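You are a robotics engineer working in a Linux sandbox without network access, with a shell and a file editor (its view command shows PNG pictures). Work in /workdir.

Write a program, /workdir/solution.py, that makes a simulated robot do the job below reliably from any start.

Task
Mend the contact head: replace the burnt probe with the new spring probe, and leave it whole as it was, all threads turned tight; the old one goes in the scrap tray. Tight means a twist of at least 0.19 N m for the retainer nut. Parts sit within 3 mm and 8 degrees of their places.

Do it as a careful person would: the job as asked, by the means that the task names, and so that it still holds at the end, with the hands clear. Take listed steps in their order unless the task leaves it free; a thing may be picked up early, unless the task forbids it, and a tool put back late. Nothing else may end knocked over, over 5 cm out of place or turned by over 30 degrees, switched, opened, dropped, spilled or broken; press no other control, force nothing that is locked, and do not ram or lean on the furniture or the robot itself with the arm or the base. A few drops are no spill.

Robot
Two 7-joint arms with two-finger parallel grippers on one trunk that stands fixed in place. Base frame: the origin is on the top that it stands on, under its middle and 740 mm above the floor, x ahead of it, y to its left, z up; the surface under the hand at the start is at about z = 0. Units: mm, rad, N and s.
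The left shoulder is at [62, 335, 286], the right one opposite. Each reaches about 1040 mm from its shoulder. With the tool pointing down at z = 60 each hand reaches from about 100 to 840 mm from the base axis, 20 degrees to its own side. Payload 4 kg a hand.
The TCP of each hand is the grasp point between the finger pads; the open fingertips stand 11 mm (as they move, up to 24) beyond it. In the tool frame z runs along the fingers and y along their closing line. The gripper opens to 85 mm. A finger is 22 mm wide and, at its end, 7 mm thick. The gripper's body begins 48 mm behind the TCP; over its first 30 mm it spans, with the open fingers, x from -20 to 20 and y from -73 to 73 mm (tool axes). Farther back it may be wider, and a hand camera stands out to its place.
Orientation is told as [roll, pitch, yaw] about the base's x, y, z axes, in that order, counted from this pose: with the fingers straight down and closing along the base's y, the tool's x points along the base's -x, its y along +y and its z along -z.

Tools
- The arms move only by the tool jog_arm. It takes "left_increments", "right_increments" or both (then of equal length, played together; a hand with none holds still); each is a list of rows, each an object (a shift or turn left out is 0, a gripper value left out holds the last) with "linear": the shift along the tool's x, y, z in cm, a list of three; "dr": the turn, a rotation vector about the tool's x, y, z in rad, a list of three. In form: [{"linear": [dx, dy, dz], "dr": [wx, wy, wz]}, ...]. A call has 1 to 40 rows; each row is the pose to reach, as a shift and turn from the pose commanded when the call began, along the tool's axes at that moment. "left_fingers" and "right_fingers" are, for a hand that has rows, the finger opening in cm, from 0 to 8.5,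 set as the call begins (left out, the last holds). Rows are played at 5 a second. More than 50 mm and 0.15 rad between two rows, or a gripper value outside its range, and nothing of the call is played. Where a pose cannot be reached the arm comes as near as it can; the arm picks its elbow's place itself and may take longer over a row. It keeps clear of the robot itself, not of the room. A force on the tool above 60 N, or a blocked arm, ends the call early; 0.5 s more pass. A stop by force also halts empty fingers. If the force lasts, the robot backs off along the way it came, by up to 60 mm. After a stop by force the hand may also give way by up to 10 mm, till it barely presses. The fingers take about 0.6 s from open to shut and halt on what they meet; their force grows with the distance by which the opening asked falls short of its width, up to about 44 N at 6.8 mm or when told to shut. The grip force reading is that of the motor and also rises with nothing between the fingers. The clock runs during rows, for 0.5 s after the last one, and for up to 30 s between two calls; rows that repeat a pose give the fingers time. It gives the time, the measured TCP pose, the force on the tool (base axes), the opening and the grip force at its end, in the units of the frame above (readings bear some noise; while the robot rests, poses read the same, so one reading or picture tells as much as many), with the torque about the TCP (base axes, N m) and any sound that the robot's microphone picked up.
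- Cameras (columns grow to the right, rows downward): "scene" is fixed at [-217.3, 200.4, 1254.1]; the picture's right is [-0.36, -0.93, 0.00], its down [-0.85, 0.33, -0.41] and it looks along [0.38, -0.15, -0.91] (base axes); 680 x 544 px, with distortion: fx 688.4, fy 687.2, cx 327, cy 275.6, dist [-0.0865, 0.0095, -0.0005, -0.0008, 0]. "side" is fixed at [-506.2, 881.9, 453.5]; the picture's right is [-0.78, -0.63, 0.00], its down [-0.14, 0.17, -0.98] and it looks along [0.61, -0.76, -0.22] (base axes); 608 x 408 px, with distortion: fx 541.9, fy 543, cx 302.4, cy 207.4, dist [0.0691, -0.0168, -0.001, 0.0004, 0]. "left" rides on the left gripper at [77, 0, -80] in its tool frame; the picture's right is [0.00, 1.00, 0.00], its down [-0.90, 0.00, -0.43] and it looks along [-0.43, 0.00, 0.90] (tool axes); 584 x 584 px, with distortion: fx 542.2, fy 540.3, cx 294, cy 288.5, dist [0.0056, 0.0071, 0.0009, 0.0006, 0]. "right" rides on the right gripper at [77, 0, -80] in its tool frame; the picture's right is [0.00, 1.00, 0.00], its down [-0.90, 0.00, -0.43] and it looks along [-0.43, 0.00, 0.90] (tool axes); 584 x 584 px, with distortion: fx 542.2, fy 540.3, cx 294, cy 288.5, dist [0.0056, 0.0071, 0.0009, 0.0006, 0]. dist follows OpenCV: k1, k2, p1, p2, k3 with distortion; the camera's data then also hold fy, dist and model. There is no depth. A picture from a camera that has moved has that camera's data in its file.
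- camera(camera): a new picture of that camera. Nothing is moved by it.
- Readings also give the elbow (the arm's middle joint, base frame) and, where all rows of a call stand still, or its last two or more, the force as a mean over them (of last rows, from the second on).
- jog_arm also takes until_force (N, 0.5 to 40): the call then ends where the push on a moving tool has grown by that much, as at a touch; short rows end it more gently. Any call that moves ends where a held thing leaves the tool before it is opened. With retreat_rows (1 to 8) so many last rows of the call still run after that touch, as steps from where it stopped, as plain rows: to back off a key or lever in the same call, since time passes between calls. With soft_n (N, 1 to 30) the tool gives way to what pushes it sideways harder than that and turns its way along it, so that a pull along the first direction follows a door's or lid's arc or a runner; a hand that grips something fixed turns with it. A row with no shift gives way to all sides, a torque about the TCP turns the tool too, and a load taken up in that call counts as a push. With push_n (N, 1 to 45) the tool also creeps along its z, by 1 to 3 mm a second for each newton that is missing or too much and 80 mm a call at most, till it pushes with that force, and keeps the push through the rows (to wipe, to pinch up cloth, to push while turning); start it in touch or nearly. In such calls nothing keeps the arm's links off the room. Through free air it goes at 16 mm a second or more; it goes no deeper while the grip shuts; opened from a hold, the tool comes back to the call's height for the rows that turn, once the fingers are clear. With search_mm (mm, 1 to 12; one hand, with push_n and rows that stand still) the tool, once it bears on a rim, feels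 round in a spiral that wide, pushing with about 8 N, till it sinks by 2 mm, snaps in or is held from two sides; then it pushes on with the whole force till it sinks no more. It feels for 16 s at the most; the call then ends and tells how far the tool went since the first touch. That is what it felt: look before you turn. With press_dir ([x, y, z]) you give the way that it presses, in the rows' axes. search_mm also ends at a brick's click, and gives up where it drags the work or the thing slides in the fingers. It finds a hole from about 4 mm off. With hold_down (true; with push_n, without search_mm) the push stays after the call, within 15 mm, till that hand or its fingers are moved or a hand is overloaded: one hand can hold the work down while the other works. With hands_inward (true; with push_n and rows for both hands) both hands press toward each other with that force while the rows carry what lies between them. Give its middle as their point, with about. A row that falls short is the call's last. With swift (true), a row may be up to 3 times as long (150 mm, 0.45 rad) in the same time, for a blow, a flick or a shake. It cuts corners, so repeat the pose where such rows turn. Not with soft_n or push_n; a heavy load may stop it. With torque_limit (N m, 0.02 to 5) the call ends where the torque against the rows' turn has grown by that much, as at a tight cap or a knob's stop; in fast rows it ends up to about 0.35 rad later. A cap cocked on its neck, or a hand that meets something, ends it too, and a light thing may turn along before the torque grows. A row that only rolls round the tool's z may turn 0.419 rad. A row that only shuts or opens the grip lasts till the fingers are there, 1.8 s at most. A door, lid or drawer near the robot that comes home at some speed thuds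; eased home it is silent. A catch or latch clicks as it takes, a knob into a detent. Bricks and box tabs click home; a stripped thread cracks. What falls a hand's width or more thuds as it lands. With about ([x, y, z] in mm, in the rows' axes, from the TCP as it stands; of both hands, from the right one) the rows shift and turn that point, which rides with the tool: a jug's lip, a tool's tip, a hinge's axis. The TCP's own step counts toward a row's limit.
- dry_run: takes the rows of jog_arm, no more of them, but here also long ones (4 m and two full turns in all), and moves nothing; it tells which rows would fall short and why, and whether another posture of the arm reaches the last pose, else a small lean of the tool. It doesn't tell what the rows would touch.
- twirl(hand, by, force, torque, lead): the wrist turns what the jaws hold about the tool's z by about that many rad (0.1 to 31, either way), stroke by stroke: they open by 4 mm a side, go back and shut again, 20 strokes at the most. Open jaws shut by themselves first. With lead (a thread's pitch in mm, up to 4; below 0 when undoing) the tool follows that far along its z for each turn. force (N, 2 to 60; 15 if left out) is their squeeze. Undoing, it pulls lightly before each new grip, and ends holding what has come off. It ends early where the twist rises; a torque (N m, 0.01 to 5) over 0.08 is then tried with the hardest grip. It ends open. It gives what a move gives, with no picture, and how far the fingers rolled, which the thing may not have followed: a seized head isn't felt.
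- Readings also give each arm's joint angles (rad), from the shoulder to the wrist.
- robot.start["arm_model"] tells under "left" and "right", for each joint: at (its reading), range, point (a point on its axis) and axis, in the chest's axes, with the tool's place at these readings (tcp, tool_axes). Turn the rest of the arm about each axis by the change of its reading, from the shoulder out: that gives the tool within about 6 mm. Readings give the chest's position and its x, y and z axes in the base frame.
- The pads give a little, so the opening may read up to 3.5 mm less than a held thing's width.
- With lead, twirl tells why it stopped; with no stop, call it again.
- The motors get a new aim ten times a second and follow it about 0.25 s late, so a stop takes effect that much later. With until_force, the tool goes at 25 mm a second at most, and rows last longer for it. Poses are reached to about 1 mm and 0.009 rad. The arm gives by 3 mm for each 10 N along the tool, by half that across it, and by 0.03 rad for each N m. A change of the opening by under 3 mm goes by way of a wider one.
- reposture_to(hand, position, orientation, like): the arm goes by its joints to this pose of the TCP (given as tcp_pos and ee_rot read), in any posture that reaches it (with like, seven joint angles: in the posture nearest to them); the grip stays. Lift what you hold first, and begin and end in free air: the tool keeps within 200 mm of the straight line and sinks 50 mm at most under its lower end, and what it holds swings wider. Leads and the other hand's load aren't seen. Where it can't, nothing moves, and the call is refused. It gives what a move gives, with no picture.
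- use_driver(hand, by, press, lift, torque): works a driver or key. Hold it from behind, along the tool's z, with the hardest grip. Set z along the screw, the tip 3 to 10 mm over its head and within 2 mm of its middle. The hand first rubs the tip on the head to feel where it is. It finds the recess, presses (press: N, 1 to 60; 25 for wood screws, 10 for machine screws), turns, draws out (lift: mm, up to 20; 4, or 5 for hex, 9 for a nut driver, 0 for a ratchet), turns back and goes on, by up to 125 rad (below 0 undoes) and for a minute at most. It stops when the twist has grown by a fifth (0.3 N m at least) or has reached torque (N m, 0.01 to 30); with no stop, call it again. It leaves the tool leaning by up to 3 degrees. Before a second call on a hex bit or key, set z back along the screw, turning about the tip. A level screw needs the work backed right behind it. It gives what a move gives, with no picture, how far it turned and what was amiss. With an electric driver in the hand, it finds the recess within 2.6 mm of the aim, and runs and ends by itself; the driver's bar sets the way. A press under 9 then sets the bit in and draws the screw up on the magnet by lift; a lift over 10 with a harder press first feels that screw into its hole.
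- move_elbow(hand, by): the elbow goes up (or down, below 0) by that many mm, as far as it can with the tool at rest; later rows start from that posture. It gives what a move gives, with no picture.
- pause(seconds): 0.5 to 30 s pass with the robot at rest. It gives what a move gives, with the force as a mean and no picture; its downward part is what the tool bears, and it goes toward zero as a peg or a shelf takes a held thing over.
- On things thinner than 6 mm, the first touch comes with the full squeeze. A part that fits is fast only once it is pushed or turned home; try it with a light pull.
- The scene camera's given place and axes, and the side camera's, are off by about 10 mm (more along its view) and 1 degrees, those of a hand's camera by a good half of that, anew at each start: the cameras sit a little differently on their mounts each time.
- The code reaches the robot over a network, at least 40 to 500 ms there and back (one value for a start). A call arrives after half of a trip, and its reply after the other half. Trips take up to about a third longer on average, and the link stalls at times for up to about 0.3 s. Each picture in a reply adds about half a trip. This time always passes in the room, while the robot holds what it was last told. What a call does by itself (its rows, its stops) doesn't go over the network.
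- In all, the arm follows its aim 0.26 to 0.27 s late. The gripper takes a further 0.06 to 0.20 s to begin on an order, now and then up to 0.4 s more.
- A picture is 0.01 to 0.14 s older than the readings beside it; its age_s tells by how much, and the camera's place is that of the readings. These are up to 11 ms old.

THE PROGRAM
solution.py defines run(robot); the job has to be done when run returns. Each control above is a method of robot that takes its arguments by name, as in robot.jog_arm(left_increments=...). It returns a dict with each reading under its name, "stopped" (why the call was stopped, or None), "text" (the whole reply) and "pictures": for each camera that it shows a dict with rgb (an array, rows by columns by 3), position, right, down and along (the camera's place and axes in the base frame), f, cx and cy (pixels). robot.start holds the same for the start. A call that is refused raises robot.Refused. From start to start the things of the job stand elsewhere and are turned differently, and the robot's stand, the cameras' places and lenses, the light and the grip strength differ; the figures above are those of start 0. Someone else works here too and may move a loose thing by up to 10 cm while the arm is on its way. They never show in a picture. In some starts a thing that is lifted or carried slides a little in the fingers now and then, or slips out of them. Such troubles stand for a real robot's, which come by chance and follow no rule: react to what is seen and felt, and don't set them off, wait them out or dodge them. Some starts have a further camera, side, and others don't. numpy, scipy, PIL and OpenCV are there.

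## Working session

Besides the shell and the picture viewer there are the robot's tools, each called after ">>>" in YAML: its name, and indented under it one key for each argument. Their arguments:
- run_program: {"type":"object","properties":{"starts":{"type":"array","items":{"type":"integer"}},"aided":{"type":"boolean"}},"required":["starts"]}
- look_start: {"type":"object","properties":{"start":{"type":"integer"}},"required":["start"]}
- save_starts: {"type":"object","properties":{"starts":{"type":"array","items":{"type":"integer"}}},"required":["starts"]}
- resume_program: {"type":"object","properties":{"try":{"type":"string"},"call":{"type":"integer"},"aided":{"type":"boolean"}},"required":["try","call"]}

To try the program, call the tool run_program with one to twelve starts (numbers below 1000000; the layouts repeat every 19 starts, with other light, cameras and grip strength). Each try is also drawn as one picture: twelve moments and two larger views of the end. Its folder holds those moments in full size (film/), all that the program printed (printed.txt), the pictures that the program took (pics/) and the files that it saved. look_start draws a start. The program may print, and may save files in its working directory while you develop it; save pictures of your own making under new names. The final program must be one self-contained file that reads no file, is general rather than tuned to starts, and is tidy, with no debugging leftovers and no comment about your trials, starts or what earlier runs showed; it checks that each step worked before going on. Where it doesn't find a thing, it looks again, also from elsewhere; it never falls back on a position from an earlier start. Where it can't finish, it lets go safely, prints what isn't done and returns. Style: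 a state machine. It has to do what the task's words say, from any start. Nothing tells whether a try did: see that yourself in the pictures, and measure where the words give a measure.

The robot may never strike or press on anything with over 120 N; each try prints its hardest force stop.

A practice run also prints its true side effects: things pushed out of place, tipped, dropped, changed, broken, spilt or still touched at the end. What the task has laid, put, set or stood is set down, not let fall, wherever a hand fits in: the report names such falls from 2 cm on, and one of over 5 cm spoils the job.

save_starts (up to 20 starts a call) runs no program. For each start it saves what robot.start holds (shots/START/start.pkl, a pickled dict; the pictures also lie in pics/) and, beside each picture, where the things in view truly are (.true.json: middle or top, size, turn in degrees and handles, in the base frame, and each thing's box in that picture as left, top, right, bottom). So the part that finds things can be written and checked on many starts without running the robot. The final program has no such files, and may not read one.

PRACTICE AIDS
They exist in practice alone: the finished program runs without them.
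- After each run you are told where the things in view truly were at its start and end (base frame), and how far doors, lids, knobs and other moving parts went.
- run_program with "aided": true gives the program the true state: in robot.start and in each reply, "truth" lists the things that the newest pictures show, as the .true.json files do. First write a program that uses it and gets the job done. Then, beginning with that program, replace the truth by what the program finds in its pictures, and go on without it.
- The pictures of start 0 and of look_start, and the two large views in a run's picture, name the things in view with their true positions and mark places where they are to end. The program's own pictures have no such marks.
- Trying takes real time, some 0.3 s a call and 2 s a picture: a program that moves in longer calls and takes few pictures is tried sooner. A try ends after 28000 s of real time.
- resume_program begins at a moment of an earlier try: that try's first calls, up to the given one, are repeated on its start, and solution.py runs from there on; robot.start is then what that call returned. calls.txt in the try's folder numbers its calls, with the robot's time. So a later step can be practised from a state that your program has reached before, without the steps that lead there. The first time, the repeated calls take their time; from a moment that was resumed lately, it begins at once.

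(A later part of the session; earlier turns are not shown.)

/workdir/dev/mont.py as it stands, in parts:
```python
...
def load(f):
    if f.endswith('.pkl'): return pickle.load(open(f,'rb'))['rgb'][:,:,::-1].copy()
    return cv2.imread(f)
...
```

```bash
cd /workdir; for d in runs/012_*; do echo == $d; cat $d/printed.txt | tail -3 | cut -c1-250; done; grep -v '^ *[0-9.]*    #' runs/012_start39/log.txt | cut -c1-170 | grep -v look | head -60; ls runs/012_start39
```

```text
== runs/012_start39
879.5 308 
== runs/012_start40
1016.2 327 
== runs/012_start41
EXC remove_retainer Trouble('the right arm was stopped: stopped in row 9 (right hand): the held thing left the tool; the commanded pose is now the measured one')
419.2 115 ['remove_retainer: the right arm was stopped: stopped in row 9 (right hand): the held thing left the tool; the commanded pose is now the measured one']
== runs/012_start42
EXC scrap_burnt_probe Trouble('the burnt probe is not to be seen')
522.1 189 ['scrap_burnt_probe: the burnt probe is not to be seen']
== runs/012_start43
927.6 327 
== runs/012_start44
EXC remove_guard Trouble('the right arm was stopped: stopped in row 4 (right hand): the held thing left the tool; the commanded pose is now the measured one')
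127.8 66 ['remove_guard: the right arm was stopped: stopped in row 4 (right hand): the held thing left the tool; the commanded pose is now the measured one']
== runs/012_start45
EXC scrap_burnt_probe Refused('it found no way there; nothing moved')
589.8 214 
== runs/012_start46
912.6 280 
== runs/012_start48
EXC scrap_burnt_probe Trouble('the burnt probe is not to be seen')
590.4 215 ['scrap_burnt_probe: the burnt probe is not to be seen']
== runs/012_start49
EXC scrap_burnt_probe Refused('it found no way there; nothing moved')
628.4 218 
== runs/012_start53
904.4 316 
== runs/012_start54
EXC scrap_burnt_probe Trouble('the right arm was stopped: stopped in row 10 (right hand): the held thing left the tool; the commanded pose is now the measured one')
498.1 157 ['scrap_burnt_probe: the right arm was stopped: stopped in row 10 (right hand): the held thing left the tool; the commanded pose is now the measured one']
   0.0 STATE find_head
   0.0   search [295.   120.     0.    91.67] 0.97
   0.0   search [290.    40.     0.    85.94] 0.51
   0.0   search [640.  390.    0.   97.4] 0.38
   0.0 STATE choose_arm
  16.0 STATE survey
  30.8   search [295.   129.     0.    91.67] 0.98
  30.8   search [415.   109.     0.   -83.26] 0.97
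  30.8   spot scrap tray [ 314.21 -119.98    0.     90.12] score 0.99 share 0.84 TRUE None
  30.8   spot spares block [293.49 339.84   0.    90.29] score 0.99 share 0.93 TRUE ([290.0, 340.0, 8.0], -90.0, 0, [0.0, 16.0])
  30.8   spot new probe [223.48 189.08   0.    -3.05] score 0.78 share 0.92 TRUE ([290.0, 182.0, 55.0], -90.0, 0, [32.0, 78.0])
  30.8 STATE calibrate_camera
  70.9   calibrate 10 [289.9  129.93   0.    89.97] share 0.90 [ 76.11  -2.5  -81.86] TRUE ([290.0, 130.0, 67.0], -90.0, 0, [62.0, 72.0])
  70.9   search [409.9  119.93   0.   -83.26] 0.97
  70.9   spot scrap tray [ 309.61 -122.03    0.     90.04] score 0.99 share 0.75 TRUE ([310.0, -120.0, 15.0], -90.0, 0, [0.0, 30.0])
  70.9   spot spares block [290.02 340.89   0.    90.11] score 0.96 share 0.84 TRUE ([290.0, 340.0, 8.0], -90.0, 0, [0.0, 16.0])
  70.9   spot new probe [218.52 189.89   0.   -49.79] score 0.75 share 0.93 TRUE ([219.0, 190.0, 23.0], -150.0, 0, [0.0, 46.0])
  70.9 STATE remove_guard
 118.8   grip guard was [-0.69 61.3   0.  ] fit [-0.36 68.01  0.01] share 0.91 centre was [176.82  17.57  80.4 ] fit [176.8   18.03  73.69] TRUE ([177.0, 18.0, 81.0], -90
 131.8   confirm guard exp [177.98  19.14   0.    90.1 ] got [178.79  19.01   0.    89.95] share 0.89 TRUE ([179.0, 19.0, 31.0], -90.0, 0, [0.0, 62.0])
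 131.8 STATE undo_nut
 334.0 STATE remove_nut
 354.0   grip nut was [ 1.02 33.3  -0.01] fit [ 0.99 33.92  0.03] share 0.88 centre was [113.7  160.22  61.8 ] fit [113.27 160.29  61.16] TRUE ([114.0, 160.0, 61.0], 13.0
 366.4   confirm nut exp [113.76 161.54   0.   170.49] got [113.87 161.34   0.   174.9 ] share 1.00 TRUE ([114.0, 161.0, 12.0], 13.0, 0, [0.0, 23.0])
 366.4 STATE remove_retainer
 404.7   grip retainer was [ 0.26 25.6   0.  ] fit [ 1.01 24.52  0.01] share 0.86 centre was [209.24 336.32  54.7 ] fit [209.24 337.08  55.79] TRUE ([209.0, 337.0, 55.0],
 417.3   confirm retainer exp [209.92 338.89   0.    90.1 ] got [209.92 339.09   0.    90.06] share 0.96 TRUE ([210.0, 339.0, 5.0], -90.0, 0, [0.0, 10.0])
 417.3 STATE find_burnt_probe
 424.1   brass [0.91 0.01 0.91 0.91]
 424.1 STATE scrap_burnt_probe
 429.7   spot scrap tray [ 310.03 -120.12    0.     89.92] score 0.97 share 1.00 TRUE ([310.0, -120.0, 15.0], -90.0, 0, [0.0, 30.0])
 459.1   grip burnt probe was [ 0.04 42.3   0.  ] fit [ 0.04 42.3   0.  ] share 0.00 centre was [ 309.65 -120.74   75.7 ] fit [ 309.65 -120.74   75.7 ] TRUE ([310.0, -121
 471.4   confirm burnt probe exp [ 309.24 -120.67    4.     45.18] got None share 0.00 TRUE ([310.0, -121.0, 27.0], -135.0, 0, [4.0, 50.0])
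 471.4   spot burnt probe None score 0.50 share 0.00 TRUE ([310.0, -121.0, 27.0], -135.0, 0, [4.0, 50.0])
 475.4   spot burnt probe None score 0.36 share 0.00 TRUE ([310.0, -121.0, 27.0], -135.0, 0, [4.0, 50.0])
 479.3   spot burnt probe None score 0.28 share 0.00 TRUE ([310.0, -121.0, 27.0], -135.0, 0, [4.0, 50.0])
 483.0   spot burnt probe None score 0.17 share 0.00 TRUE ([310.0, -121.0, 27.0], -135.0, 0, [4.0, 50.0])
 486.9   spot burnt probe None score 0.33 share 0.00 TRUE ([310.0, -121.0, 27.0], -135.0, 0, [4.0, 50.0])
 496.0   spot burnt probe None score 0.33 share 0.00 TRUE ([310.0, -121.0, 27.0], -135.0, 0, [4.0, 50.0])
 505.6   spot burnt probe None score 0.38 share 0.00 TRUE ([310.0, -121.0, 27.0], -135.0, 0, [4.0, 50.0])
 508.8   spot burnt probe None score 0.26 share 0.00 TRUE ([310.0, -121.0, 27.0], -135.0, 0, [4.0, 50.0])
 516.5   spot burnt probe [538.55 112.74   0.    -1.45] score 0.76 share 0.75 TRUE ([310.0, -121.0, 27.0], -135.0, 0, [4.0, 50.0])
 516.5 STATE fit_new_probe
 521.7   confirm new probe exp [218.52 189.89   0.   -49.79] got [218.47 189.85   0.   -50.5 ] share 0.95 TRUE ([219.0, 190.0, 23.0], -150.0, 0, [0.0, 46.0])
 533.8   confirm new probe exp [218.47 189.85   0.   -50.5 ] got [218.89 189.86   0.   -75.87] share 0.97 TRUE ([219.0, 190.0, 23.0], -150.0, 0, [0.0, 46.0])
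 547.0   grip new probe was [ 0.12 41.8   0.  ] fit [ 1.04 42.26 -0.03] share 1.00 centre was [289.89 104.27 120.2 ] fit [289.89 104.4  119.72] TRUE ([290.0, 104.0, 120.0
 568.9   brass [0.92 0.99 0.92 0.9 ]
 568.9 STATE fit_retainer
 574.2   confirm retainer exp [209.92 339.09   0.    90.06] got [210.1  339.33   0.    90.04] share 0.96 TRUE ([210.0, 339.0, 5.0], -90.0, 0, [0.0, 10.0])
 581.8   confirm retainer exp [210.1  339.33   0.    90.04] got [210.02 339.3    0.    90.05] share 0.93 TRUE ([210.0, 339.0, 5.0], -90.0, 0, [0.0, 10.0])
 594.9   grip retainer was [ 0.46 26.6  -0.  ] fit [ 0.32 26.48  0.01] share 0.81 centre was [290.55 127.14 103.2 ] fit [290.55 127.08 103.32] TRUE ([291.0, 127.0, 103.0]
 609.7 STATE fit_nut
 613.3   confirm nut exp [113.87 161.34   0.   174.9 ] got [114.33 161.7    0.   176.98] share 1.00 TRUE ([114.0, 161.0, 12.0], 13.0, 0, [0.0, 23.0])
 623.0   confirm nut exp [114.33 161.7    0.   176.98] got [114.25 162.24   0.   176.12] share 0.96 TRUE ([114.0, 161.0, 12.0], 13.0, 0, [0.0, 23.0])
 633.8   grip nut was [ 0.34 33.6  -0.  ] fit [-0.92 33.83  0.02] share 0.82 centre was [290.49 127.59 108.3 ] fit [290.01 126.75 108.07] TRUE ([290.0, 127.0, 108.0], -17
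 640.3 STATE tighten_nut
 818.7 STATE fit_guard
 823.4   confirm guard exp [179.  19.   0.  90.] got [178.61  19.07   0.    89.96] share 1.00 TRUE ([179.0, 19.0, 31.0], -90.0, 0, [0.0, 62.0])
 830.5   confirm guard exp [179.  19.   0.  90.] got [178.68  18.62   0.    90.02] share 0.95 TRUE ([179.0, 19.0, 31.0], -90.0, 0, [0.0, 62.0])
 846.6   grip guard was [ 0.1 61.   0. ] fit [ 0.01 58.47  0.01] share 0.84 centre was [291.69 129.41 145.1 ] fit [291.7  129.59 147.63] TRUE ([292.0, 129.0, 145.0], -90.
calls.txt
film
film.png
log.txt
pics
pics.pkl
printed.txt
solution.py
```

View /workdir/start0/pics/000_scene.png

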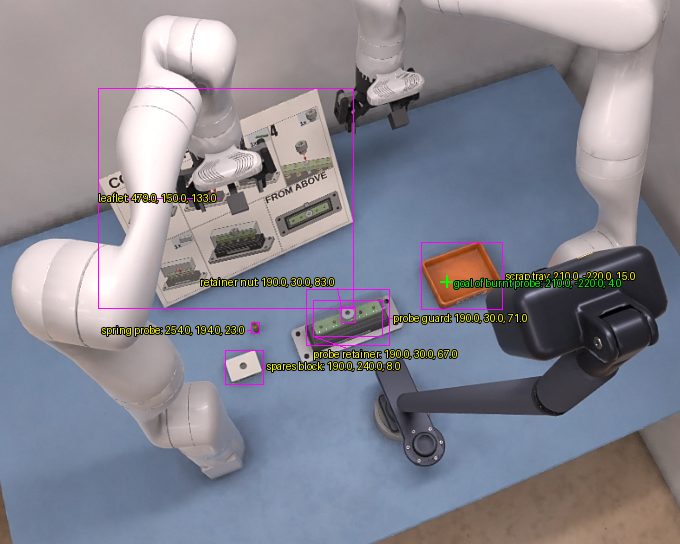

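```bash
cd /workdir; cat dev/slides.py; python3 dev/slides.py 012 2>&1 | head -30; python3 dev/slides.py 010 2>&1 | head -20; awk '/STATE fit_nut/{f=1} f' runs/012_start39/log.txt | cut -c1-330 | tail -42
```

```text
import sys,re,glob,numpy as np
for f in sorted(glob.glob('/workdir/runs/%s*/log.txt'%sys.argv[1])):
    last=None; st=''; out=[]
    for l in open(f):
        if 'STATE' in l: st=l.split()[-1]
        m=re.search(r'#(\d+) (\w+) .*\] IN\[(.*?)\] tilt (\S+)',l)
        if m:
            p=np.array(m[3].split(),float); 
            if last is not None and (np.abs(p-last[0]).max()>1.8 or abs(float(m[4])-last[1])>2) and "fingers'" not in l: out.append('  %s #%s %s tilt %s->%s'%(st,m[1],(p-last[0]).round(1),last[1],m[4]))
            last=p,float(m[4])
        elif re.search(r'#\d+ (jog|twirl)',l): last=None
    print(f.split('/')[-2],*out,sep='\n')
012_start39
012_start40
012_start41
  remove_retainer #95 [ 62.4 -12.3  79.3] tilt 1.0->0
012_start42
012_start43
012_start44
  remove_guard #46 [ 4.1  0.2 71.2] tilt 0.0->2
012_start45
012_start46
012_start48
012_start49
  remove_retainer #106 [ 0.8 -0.5  2.3] tilt 0.0->0
012_start53
012_start54
010_start19
010_start20
010_start21
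010_start22
010_start24
010_start25
010_start27
010_start30
010_start31
010_start33
010_start34
010_start35
 629.5    #252 jog_arm {'right_increments': 6} [112.7, 162.2, 62.9] IN[-1.1  0.3 21.9] tilt 0 w 24.4 F [0.1, -0.8, -0.8] Mz -0.02 q [ 0.76 -0.3  -0.14] 
 632.7    #253 jog_arm {'right_increments': 10} [290.3, 127.4, 130.3] IN[-0.5 -0.1 22.3] tilt 0 w 24.4 F [0.9, 1.1, 0.0] Mz 0.02 q [ 0.67 -0.2  -0.18] 
 633.8   look #255 [290.3  127.4  130.4    1.05  -0.  ]
 633.8   grip nut was [ 0.34 33.6  -0.  ] fit [-0.92 33.83  0.02] share 0.82 centre was [290.49 127.59 108.3 ] fit [290.01 126.75 108.07] TRUE ([290.0, 127.0, 108.0], -17.0, 0, [97.0, 120.0])
 635.6    #256 jog_arm {'right_increments': 5} [290.2, 129.4, 121.3] IN[-0.4 -0.  22.3] tilt 0 w 24.4 F [0.8, -0.2, -0.3] Mz -0.04 q [ 0.68 -0.2  -0.18] 
 639.3    #258 jog_arm {'right_increments': 12, 'until_force': 5} [290.1, 130.5, 112.6] IN[-0.5  0.1 22.6] tilt 0 w 23.9 F [0.0, 0.2, 1.2] Mz 0.02 q [ 0.69 -0.2  -0.19] ["stopped in row 10 (right hand): the force on the tool changed by as much as was asked; the commanded pose now lies on the row's line, as far along as the tool 
 640.3 STATE tighten_nut
 702.0    #260 twirl {'hand': 'right', 'by': 31, 'force': 15, 'lead': 1.25, 'torque': 0.3} [290.4, 129.9, 110.0]  w 36.3 F [-0.4, -1.0, 0.4] Mz 0.01 q [ 0.77  0.76 -3.05] ['fingers rolled: 16.057', 'strokes: 6']
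 772.9    #261 twirl {'hand': 'right', 'by': 31, 'force': 15, 'lead': 1.25, 'torque': 0.3} [289.8, 130.2, 107.7]  w 35.0 F [-0.1, -0.8, 0.5] Mz -0.01 q [ 0.79  0.79 -3.07] ['fingers rolled: 15.708', 'strokes: 6']
 807.9    #262 twirl {'hand': 'right', 'by': 31, 'force': 15, 'lead': 1.25, 'torque': 0.3} [289.8, 129.6, 106.6]  w 35.0 F [0.0, -0.2, 0.2] Mz 0.0 q [ 0.68  0.06 -0.92] ['fingers rolled: 3.351', 'strokes: 4', 'stopped: the twist at the wrist rose to the torque asked for']
 809.1    #263 jog_arm {'right_increments': 1, 'right_fingers': 0.0} [289.8, 129.6, 106.6]  w 23.3 F [0.3, 0.7, 0.5] Mz 0.01 q [ 0.68  0.06 -0.92] 
 811.3    #265 jog_arm {'right_increments': 30, 'torque_limit': 0.25} [289.8, 129.6, 106.6]  w 23.3 F [0.1, -0.6, -0.4] Mz -0.08 q [ 0.68  0.07 -0.93] ['stopped in row 3 (right hand): the torque grew by the amount asked; the commanded pose is now the measured one']
 815.6    #269 jog_arm {'right_increments': 1, 'right_fingers': 4.6} [289.8, 129.6, 106.5]  w 46.6 F [0.4, -0.6, -0.4] Mz 0.0 q [ 0.68  0.06 -0.93] 
 818.7    #271 jog_arm {'right_increments': 7} [289.5, 131.0, 177.8]  w 46.6 F [-0.3, 0.2, 0.6] Mz -0.01 q [ 0.59  0.07 -0.94] 
 818.7 STATE fit_guard
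 822.4    #272 jog_arm {'right_increments': 13, 'right_fingers': 6.2} [179.0, 18.9, 130.0]  w 62.3 F [-0.4, -1.0, 0.0] Mz -0.04 q [ 0.42 -0.33  0.13] 
 823.4   look #274 [179.    18.9  129.9    1.57   0.  ]
 823.4   confirm guard exp [179.  19.   0.  90.] got [178.61  19.07   0.    89.96] share 1.00 TRUE ([179.0, 19.0, 31.0], -90.0, 0, [0.0, 62.0])
 824.4    #275 jog_arm {'right_increments': 1} [179.0, 18.9, 129.9]  w 62.3 F [0.7, 0.4, -0.2] Mz 0.0 q [ 0.42 -0.33  0.13] 
 829.5    #277 jog_arm {'right_increments': 17, 'until_force': 6} [178.3, 19.3, 59.5]  w 62.1 F [0.5, 0.5, 0.6] Mz -0.02 q [ 0.57 -0.26  0.05] 
 830.5   look #279 [178.3   19.4   59.7    1.57   0.  ]
 830.5   confirm guard exp [179.  19.   0.  90.] got [178.68  18.62   0.    90.02] share 0.95 TRUE ([179.0, 19.0, 31.0], -90.0, 0, [0.0, 62.0])
 831.5    #280 jog_arm {'right_increments': 1} [178.3, 19.4, 59.7]  w 62.1 F [-0.1, 0.5, 0.3] Mz 0.04 q [ 0.57 -0.26  0.05] 
 833.8    #282 jog_arm {'right_increments': 3} [179.4, 18.3, 60.9]  w 62.2 F [0.3, 0.9, 1.0] Mz 0.0 q [ 0.56 -0.26  0.05] 
 836.0    #284 jog_arm {'right_increments': 3} [178.4, 19.1, 60.8]  w 62.2 F [0.8, -0.2, 0.0] Mz 0.04 q [ 0.56 -0.26  0.05] 
 838.8    #286 jog_arm {'right_increments': 1, 'right_fingers': 0.0} [178.4, 18.8, 60.9]  w 39.9 F [0.1, 0.3, 0.1] Mz -0.01 q [ 0.56 -0.26  0.05] 
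 841.5    #288 jog_arm {'right_increments': 5} [178.8, 19.2, 90.4] IN[-0.2  0.1 30.4] tilt 0 w 39.9 F [0.0, -0.3, -0.8] Mz -0.02 q [ 0.5  -0.3   0.08] 
 845.6    #289 jog_arm {'right_increments': 14} [291.7, 129.5, 174.9] IN[-0.4  0.3 29.9] tilt 0 w 39.9 F [0.3, 1.3, -2.0] Mz 0.0 q [ 0.63 -0.33  0.3 ] 
 846.6   look #291 [291.6  129.4  175.1    1.57  -0.  ]
 846.6   grip guard was [ 0.1 61.   0. ] fit [ 0.01 58.47  0.01] share 0.84 centre was [291.69 129.41 145.1 ] fit [291.7  129.59 147.63] TRUE ([292.0, 129.0, 145.0], -90.0, 0, [114.0, 177.0])
 848.5    #292 jog_arm {'right_increments': 5} [291.3, 129.0, 165.2] IN[ 0.1 -0.3 29.2] tilt 0 w 39.9 F [0.1, -0.5, -1.5] Mz 0.0 q [ 0.64 -0.32  0.3 ] 
 850.7    #294 jog_arm {'right_increments': 3} [289.8, 130.2, 164.1] IN[-0.1 -0.8 30.1] tilt 0 w 39.9 F [-0.9, -0.1, -1.2] Mz 0.01 q [ 0.64 -0.32  0.29] 
 860.4    #296 jog_arm {'right_increments': 40, 'until_force': 5} [289.1, 131.6, 106.8] IN[ 0.4 -0.2 29.8] tilt 0 w 39.9 F [-0.4, -0.5, 2.2] Mz 0.01 q [ 0.72 -0.3   0.26] 
 861.4    #297 jog_arm {'right_increments': 9, 'until_force': 5} [289.1, 131.5, 106.9] IN[ 0.5 -0.1 29.9] tilt 0 w 39.9 F [-0.1, 0.1, 0.9] Mz -0.05 q [ 0.72 -0.3   0.27] ["stopped in row 2 (right hand): the force on the tool changed by as much as was asked; the commanded pose now lies on the row's line, as far along as the tool 
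 866.1    #299 jog_arm {'right_increments': 3, 'push_n': 8, 'search_mm': 4} [289.7, 130.3, 101.0] IN[-0.1  0.2 30. ] tilt 0 w 39.9 F [0.0, 0.6, 0.9] Mz 0.03 q [ 0.73 -0.3   0.26] ['the right tool went since the first touch: [0.9, -1.2, -5.9]', 'heard: snap', 'stopped in row 3 (right hand): it sank and bears again, or is held fro
 867.5    #300 jog_arm {'right_increments': 6, 'until_force': 5} [289.7, 130.3, 101.0] IN[-0.1  0.2 30. ] tilt 0 w 39.9 F [0.0, 0.4, 0.2] Mz -0.06 q [ 0.73 -0.3   0.26] ["stopped in row 4 (right hand): the force on the tool changed by as much as was asked; the commanded pose now lies on the row's line, as far along as the tool g
 871.5    #302 jog_arm {'right_increments': 12, 'until_force': 20} [289.7, 130.3, 101.0] IN[-0.1  0.2 30. ] tilt 0 w 39.9 F [-0.7, -5.9, 15.4] Mz -0.02 q [ 0.73 -0.3   0.26] 
 872.9    #303 jog_arm {'right_increments': 1, 'right_fingers': 6.2} [289.7, 130.3, 100.9] IN[-0.1  0.2 29.9] tilt 0 w 62.1 F [1.1, 0.0, 0.7] Mz -0.05 q [ 0.73 -0.3   0.26] 
 876.0    #305 jog_arm {'right_increments': 7} [288.2, 129.7, 158.5]  w 62.1 F [1.1, 0.5, 0.5] Mz -0.01 q [ 0.65 -0.32  0.28] 
 876.0 STATE finish
 878.5    #306 jog_arm {'right_increments': 7, 'right_fingers': 8.5} [280.4, 101.3, 332.6]  w 85.1 F [-0.1, 0.8, 0.3] Mz -0.02 q [ 0.14 -0.31 -0.05] 
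 879.5   look #308 [280.4  101.3  332.4    1.11   0.44]
```

```bash
cd /workdir; grep -h -n 'heard' runs/01[012]_*/log.txt | sed 's/IN\[[^]]*\]//' | awk '{$1="";print}' | grep -o "heard: [a-z ,]*" | sort | uniq -c; for r in 40 43 46 53; do echo == $r; awk '/STATE fit_guard/{f=1} /grip guard/{if(f)g=1} g' runs/012_start$r/log.txt | sed 's/right_increments/n/; s/ q \[[^]]*\]//' | cut -c1-260 | grep -v look | tail -12 | head -9; done; echo; grep -h "pop" runs/012_start4[0-3]/log.txt | cut -c1-250; tail -5 runs/012_start39/calls.txt | cut -c1-200
```

```text
     14 heard: pop
      5 heard: snap
      1 heard: thud
== 40
 981.1   grip guard was [ 0.52 59.8  -0.  ] fit [ 1.01 57.85 -0.01] share 0.91 centre was [240.04 -20.6  142.7 ] fit [240.05 -20.22 144.65] TRUE ([240.0, -21.0, 143.0], -90.0, 0, [112.0, 174.0])
 983.5    #311 jog_arm {'n': 5} [240.7, -20.4, 161.0] IN[ 0.5  0.4 29. ] tilt 0 w 40.1 F [-1.3, 0.0, -1.0] Mz -0.01 
 986.2    #313 jog_arm {'n': 3} [239.3, -20.4, 163.1] IN[ 0.5 -0.2 29.1] tilt 0 w 40.1 F [0.2, 1.0, -1.1] Mz -0.01 
 997.0    #315 jog_arm {'n': 40, 'until_force': 5} [239.0, -22.1, 106.1] IN[ 0.1  0.1 29.1] tilt 0 w 40.1 F [0.8, -0.3, 0.7] Mz -0.02 ["stopped in row 40 (right hand): the force on the tool changed by as much as was asked; the commanded pose now lies on the ro
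1000.8    #317 jog_arm {'n': 3, 'push_n': 8, 'search_mm': 4} [240.0, -20.5, 100.0] IN[ 0.5 -0.  29. ] tilt 0 w 40.1 F [1.3, 0.3, 0.8] Mz -0.03 ['the right tool went since the first touch: [0.5, 0.8, -5.8]', 'heard: snap', 'stopped in row 3 (right hand): it san
1002.3    #318 jog_arm {'n': 7, 'until_force': 5} [240.0, -20.4, 100.0] IN[ 0.4 -0.  29. ] tilt 0 w 40.1 F [0.5, 0.3, 0.0] Mz 0.03 ["stopped in row 4 (right hand): the force on the tool changed by as much as was asked; the commanded pose now lies on the row's 
1006.3    #320 jog_arm {'n': 13, 'until_force': 20} [240.0, -20.4, 100.0] IN[ 0.4 -0.  29. ] tilt 0 w 40.1 F [0.1, -1.0, 0.8] Mz -0.04 ["stopped in row 10 (right hand): the force on the tool changed by as much as was asked; the commanded pose now lies on the r
1008.7    #322 jog_arm {'n': 1, 'right_fingers': 6.2} [240.0, -20.4, 100.0] IN[ 0.4 -0.  29. ] tilt 0 w 62.0 F [-0.3, -0.8, 0.8] Mz -0.03 
1012.2    #324 jog_arm {'n': 7} [239.5, -21.1, 169.8]  w 62.0 F [-0.8, 0.9, 0.8] Mz 0.0 
== 43
 891.8   grip guard was [ 0.59 61.6  -0.01] fit [ 0.97 68.42  0.  ] share 0.93 centre was [ 291.7 -233.3  145. ] fit [ 291.25 -232.83  138.18] TRUE ([291.0, -233.0, 145.0], -45.0, 0, [114.0, 177.0])
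 893.6    #310 jog_arm {'n': 5} [290.4, -233.4, 166.0] IN[ 0.7 -0.1 30. ] tilt 0 w 39.9 F [0.5, 0.2, -1.0] Mz 0.0 
 895.9    #312 jog_arm {'n': 3} [290.5, -233.2, 164.7] IN[ 0.6 -0.3 29.7] tilt 0 w 39.9 F [0.0, 0.8, -1.4] Mz 0.01 
 905.7    #314 jog_arm {'n': 40, 'until_force': 5} [290.2, -231.9, 107.5] IN[ 0.9  0.4 30.5] tilt 0 w 39.9 F [-0.4, -0.7, -0.8] Mz 0.01 ["stopped in row 40 (right hand): the force on the tool changed by as much as was asked; the commanded pose now lies on the 
 911.5    #316 jog_arm {'n': 3, 'push_n': 8, 'search_mm': 4} [290.1, -233.7, 101.6] IN[ 0.8  0.3 30.6] tilt 0 w 39.9 F [0.7, 0.4, 0.9] Mz 0.0 ['the right tool went since the first touch: [-0.1, -2.1, -5.9]', 'heard: snap', 'stopped in row 3 (right hand): it sa
 912.6    #317 jog_arm {'n': 7, 'until_force': 5} [290.1, -233.7, 101.6] IN[ 0.8  0.3 30.6] tilt 0 w 39.9 F [0.7, 0.8, 0.7] Mz -0.02 ["stopped in row 3 (right hand): the force on the tool changed by as much as was asked; the commanded pose now lies on the row'
 916.0    #319 jog_arm {'n': 13, 'until_force': 20} [290.1, -233.7, 101.6] IN[ 0.8  0.3 30.6] tilt 0 w 39.9 F [0.1, 0.8, 0.5] Mz 0.06 ["stopped in row 8 (right hand): the force on the tool changed by as much as was asked; the commanded pose now lies on the row
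 918.0    #321 jog_arm {'n': 1, 'right_fingers': 6.2} [291.4, -233.9, 101.4] IN[ 1.8 -0.4 30.4] tilt 0 w 62.1 F [-0.4, -0.4, 0.4] Mz 0.01 
 921.1    #323 jog_arm {'n': 7} [290.2, -235.6, 170.3]  w 62.1 F [0.3, -0.5, 0.4] Mz 0.02 
== 46
 875.4    #261 jog_arm {'n': 5} [240.8, 80.2, 163.0] IN[-0.2 -0.7 30. ] tilt 1 w 39.9 F [0.7, 0.6, -1.5] Mz -0.02 
 878.0    #263 jog_arm {'n': 3} [240.5, 81.6, 164.8] IN[-0.6 -0.4 29.8] tilt 1 w 39.9 F [0.0, 1.2, -1.4] Mz 0.02 
 880.8    #265 jog_arm {'n': 3} [239.8, 80.3, 163.9] IN[-0.3 -0.7 29.9] tilt 1 w 39.9 F [0.6, -0.4, -1.1] Mz -0.02 
 890.9    #267 jog_arm {'n': 40, 'until_force': 5} [239.2, 79.8, 106.8] IN[ 0.1 -0.1 29.8] tilt 0 w 39.9 F [0.0, -0.1, 1.3] Mz 0.04 
 892.2    #268 jog_arm {'n': 9, 'until_force': 5} [239.3, 80.0, 106.8] IN[-0.1 -0.2 29.8] tilt 0 w 39.9 F [-0.4, 0.0, -0.6] Mz 0.02 ["stopped in row 3 (right hand): the force on the tool changed by as much as was asked; the commanded pose now lies on the row's
 896.8    #270 jog_arm {'n': 3, 'push_n': 8, 'search_mm': 4} [240.0, 80.1, 100.8] IN[-0.2 -0.1 29.8] tilt 0 w 39.9 F [1.4, -0.5, 0.6] Mz 0.05 ['the right tool went since the first touch: [0.5, -0.2, -5.9]', 'heard: snap', 'stopped in row 3 (right hand): it san
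 898.3    #271 jog_arm {'n': 6, 'until_force': 5} [240.0, 80.1, 100.8] IN[-0.2 -0.1 29.8] tilt 0 w 39.9 F [0.1, 0.7, 0.8] Mz -0.01 ["stopped in row 4 (right hand): the force on the tool changed by as much as was asked; the commanded pose now lies on the row's 
 902.6    #273 jog_arm {'n': 12, 'until_force': 20} [240.0, 80.1, 100.8] IN[-0.2 -0.1 29.8] tilt 0 w 39.9 F [0.0, -0.9, 0.1] Mz 0.05 ["stopped in row 11 (right hand): the force on the tool changed by as much as was asked; the commanded pose now lies on the row
 905.1    #275 jog_arm {'n': 1, 'right_fingers': 6.2} [240.0, 80.1, 100.8] IN[-0.2 -0.1 29.8] tilt 0 w 62.0 F [0.6, -0.2, 0.9] Mz 0.0 
== 53
 863.9    #298 jog_arm {'n': 5} [471.0, -11.6, 162.5] IN[-0.9 -0.6 30.5] tilt 0 w 40.0 F [-0.2, -0.2, -1.1] Mz -0.02 
 866.2    #300 jog_arm {'n': 3} [471.4, -9.5, 165.0] IN[-1.3  0.5 30. ] tilt 0 w 40.0 F [0.6, -0.1, -0.7] Mz -0.02 
 868.5    #302 jog_arm {'n': 3} [470.6, -10.3, 164.6] IN[-0.5 -0.3 30.6] tilt 0 w 40.0 F [0.1, -0.3, -2.0] Mz -0.03 
 878.2    #304 jog_arm {'n': 40, 'until_force': 5} [470.5, -9.1, 107.3] IN[-1.4 -0.1 30.3] tilt 0 w 40.0 F [-0.2, -0.4, 1.5] Mz 0.0 
 879.6    #305 jog_arm {'n': 9, 'until_force': 5} [470.3, -9.2, 107.3] IN[-1.3 -0.2 30.3] tilt 0 w 40.0 F [0.4, 0.4, -0.1] Mz 0.0 ["stopped in row 4 (right hand): the force on the tool changed by as much as was asked; the commanded pose now lies on the row's l
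 889.8    #307 jog_arm {'n': 3, 'push_n': 8, 'search_mm': 4} [470.9, -10.1, 101.4] IN[-1.  -0.1 30.4] tilt 0 w 40.0 F [3.2, 0.3, -1.1] Mz 0.13 ['the right tool went since the first touch: [0.7, -1.0, -5.9]', 'heard: snap', 'stopped in row 3 (right hand): it sa
 891.3    #308 jog_arm {'n': 6, 'until_force': 5} [470.9, -10.1, 101.4] IN[-1.  -0.1 30.4] tilt 0 w 40.0 F [1.5, -0.5, -0.2] Mz 0.05 ["stopped in row 4 (right hand): the force on the tool changed by as much as was asked; the commanded pose now lies on the row'
 895.5    #310 jog_arm {'n': 12, 'until_force': 20} [470.9, -10.1, 101.4] IN[-1.  -0.1 30.4] tilt 0 w 40.0 F [-1.9, -5.0, 15.7] Mz -0.06 
 897.4    #311 jog_arm {'n': 1, 'right_fingers': 6.2} [470.8, -10.1, 101.3] IN[-0.9 -0.1 30.3] tilt 0 w 61.8 F [-0.9, -0.7, -0.2] Mz -0.02 

 132.0    #57 jog_arm {'right_increments': 17, 'until_force': 20} [239.6, -21.2, 159.7] IN[ 1.1  0.4 29.7] tilt 0 w 39.9 F [-0.7, 0.3, -0.1] Mz 0.02 q [ 0.32 -0.07  0.5 ] ['heard: pop']
  97.3    #42 jog_arm {'right_increments': 17, 'until_force': 20} [569.8, -10.7, 160.0] IN[-0.7  0.4 30. ] tilt 0 w 39.8 F [0.2, -0.2, -1.6] Mz -0.02 q [ 0.82  0.36 -0.38] ['heard: pop']
 106.0    #50 jog_arm {'right_increments': 17, 'until_force': 20} [569.3, -9.9, 159.3] IN[-0.2  0.2 29.3] tilt 0 w 39.9 F [0.0, 0.0, -0.1] Mz -0.01 q [ 0.83  0.39 -0.37] ['heard: pop']
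 100.8    #49 jog_arm {'right_increments': 17, 'until_force': 20} [289.9, -233.4, 160.4] IN[-0.5 -0.3 29.4] tilt 0 w 39.8 F [-0.2, 0.2, -0.5] Mz -0.01 q [ 0.13 -0.55  1.85] ['heard: pop']
304 874.0 s pause
305 876.0 s jog_arm
306 878.5 s jog_arm
307 879.5 s pause
308 879.6 s camera
```

```bash
cd /workdir; cat > dev/moved.py <<'E'
import sys,glob,pickle,numpy as np
for d in sorted(glob.glob('/workdir/runs/01[0123]*')):
    try: xs=pickle.load(open(d+'/pics.pkl','rb'))
    except Exception: continue
    seen={}; out=[]
    for x in xs:
        for t in x['truth'] or []:
            if 'centre' not in t: continue
            k=t['name']
            if k=='spring probe' and abs(t['foot_top_z'][0])>1: continue
            if k not in('scrap tray','spares block','leaflet','spring probe'): continue
            c=np.array(t['centre'])
            if k in seen and np.hypot(*(c-seen[k])[:2])>8: out.append('%s #%d %s %s->%s'%(k,x['n'],x['state'],seen[k],c))
            seen[k]=c
    if out: print(d[-11:],out)
E
python3 dev/moved.py; python3 dev/stats.py 012 | head -20; python3 -c "import scipy,cv2,numpy;print(scipy.__version__,cv2.__version__,numpy.__version__)"
```

```text
013_start62 ['scrap tray #58 fallen guard [ 481. -396.   15.]->[ 486. -404.   15.]']
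012_start39 151 burnt probe got None share 0.00 exp-true [-0.76  0.33] tilt 0
012_start40 155 burnt probe got None share 0.00 exp-true [-0.61  0.13] tilt 0
012_start40 300 guard got None share 0.24 exp-true [0. 0.] tilt 0
012_start42 147 burnt probe got None share 0.00 exp-true [-0.04 -0.56] tilt 0
012_start43 62 guard got None share 0.50 exp-true [ 0.38 -0.22] tilt 0
012_start43 149 burnt probe got None share 0.00 exp-true [-0.7  -0.27] tilt 0
012_start45 142 burnt probe got None share 0.00 exp-true [-0.43 -0.08] tilt 0
012_start48 135 burnt probe got None share 0.00 exp-true [ 0.56 -0.2 ] tilt 0
012_start49 149 burnt probe got None share 0.00 exp-true [ 0.24 -0.09] tilt 0
cal 12 min [0.08 0.85 9.  ] med [ 0.17  0.88 10.  ] max [ 0.41  0.95 11.  ]
grip guard 16 min [0.04 0.   0.06 1.65 0.22] med [0.4  0.2  0.3  6.37 0.87] max [ 0.76  0.6   0.96 18.21  0.95]
confirm guard 19 min [0.09 0.53] med [0.58 0.83] max [2.22 1.  ]
grip nut 16 min [0.34 0.1  0.25 0.03 0.69] med [0.73 0.5  0.63 0.51 0.81] max [1.36 2.   6.04 5.94 0.9 ]
confirm nut 21 min [0.18 0.89] med [0.8 1. ] max [1.33 1.  ]
grip retainer 15 min [0.25 0.   0.14 0.06 0.29] med [0.5  0.3  0.51 0.79 0.84] max [1.33 1.8  1.71 3.68 0.88]
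confirm retainer 20 min [0.12 0.92] med [0.47 0.98] max [0.92 1.  ]
grip burnt probe 9 min [0.15 0.1  0.3  0.1  0.  ] med [0.53 0.21 0.65 0.21 0.  ] max [0.74 0.69 0.82 0.68 1.  ]
confirm new probe 10 min [0.1  0.91] med [0.45 0.97] max [0.84 1.  ]
grip new probe 5 min [0.29 0.1  0.4  0.03 0.  ] med [0.46 0.2  0.46 0.2  0.96] max [0.81 0.5  0.74 0.46 1.  ]
confirm burnt probe 2 min [0.45 0.81] med [0.47 0.88] max [0.48 0.94]
1.16.1 4.12.0 2.3.5
```

```bash
cd /workdir; for f in runs/01[0-3]*/log.txt; do awk -v f=$f '/STATE/{s=$NF} /reposture_to/{c[s]++} /NO WAY/{w[s]++} /move_elbow/{e++} END{o=""; for(k in c) if(k!="choose_arm") o=o" "k":"c[k]; for(k in w) o=o" NOWAY-"k":"w[k]; if(e) o=o" elbow:"e; if(o!="") print substr(f,6,11),o}' $f; done; grep -h -B3 -A3 reposture_to runs/012_start43/log.txt | tail -8 | cut -c1-200
```

```text
011_start19  survey:1 remove_nut:1 elbow:8
011_start28  elbow:5
012_start39  survey:1 scrap_burnt_probe:3 remove_nut:1 elbow:5
012_start40  survey:2 scrap_burnt_probe:7 remove_nut:1 elbow:3
012_start41  remove_nut:1 elbow:2
012_start42  scrap_burnt_probe:1 remove_nut:1 elbow:2
012_start43  survey:1 fit_guard:1 scrap_burnt_probe:1 remove_nut:1 elbow:6
012_start44  elbow:5
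012_start45  survey:1 scrap_burnt_probe:6 remove_nut:1 elbow:10
012_start46  survey:1 remove_nut:1 elbow:3
012_start48  survey:2 scrap_burnt_probe:7 remove_nut:1 elbow:6
012_start49  survey:2 scrap_burnt_probe:9 remove_nut:1 elbow:4
012_start53  remove_nut:1 elbow:4
012_start54  survey:1 remove_nut:1 elbow:5
013_start57  survey:2 remove_nut:1 elbow:10
013_start58  remove_nut:1 elbow:4
013_start59  survey:2 scrap_burnt_probe:2 remove_nut:1 elbow:12
013_start60  remove_nut:1 fit_new_probe:3 elbow:7
013_start61  elbow:8
013_start62  survey:1 remove_retainer:1 remove_nut:3 elbow:13
013_start63  remove_nut:1 elbow:5
013_start64  survey:1 scrap_burnt_probe:1 remove_nut:2 elbow:12
013_start65  survey:1 remove_nut:1 elbow:5
013_start66  elbow:6
013_start67  survey:1 remove_nut:1 elbow:4
013_start68  elbow:5
--
 845.4    #282 jog_arm {'right_increments': 7} [291.3, -232.7, 176.3]  w 46.5 F [-0.5, 0.2, 0.2] Mz -0.02 q [ 0.78  1.94 -2.58] 
 845.4 STATE fit_guard
 847.5    #283 jog_arm {'right_increments': 6} [289.8, -231.6, 330.9]  w 45.9 F [0.0, 0.0, 0.1] Mz 0.0 q [ 0.68  2.27 -2.74] 
 856.5    #284 reposture_to {'hand': 'right'} [312.8, -413.4, 329.7]  w 45.9 F [1.2, -0.5, -0.7] Mz -0.02 q [-0.1   0.01 -0.46] 
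 858.5    #285 jog_arm {'right_increments': 7, 'right_fingers': 6.2} [314.8, -416.1, 131.9]  w 62.0 F [0.5, 0.5, -0.3] Mz -0.01 q [ 0.21  0.02 -0.44] 
 859.5   look #287 [ 314.9  -416.2   131.9    -0.79   -0.  ]
 859.5   confirm guard exp [ 313. -414.    0.  -45.] got [ 314.   -414.2     0.    -44.92] share 0.64 TRUE ([313.0, -414.0, 31.0], 135.0, 0, [0.0, 62.0])
```

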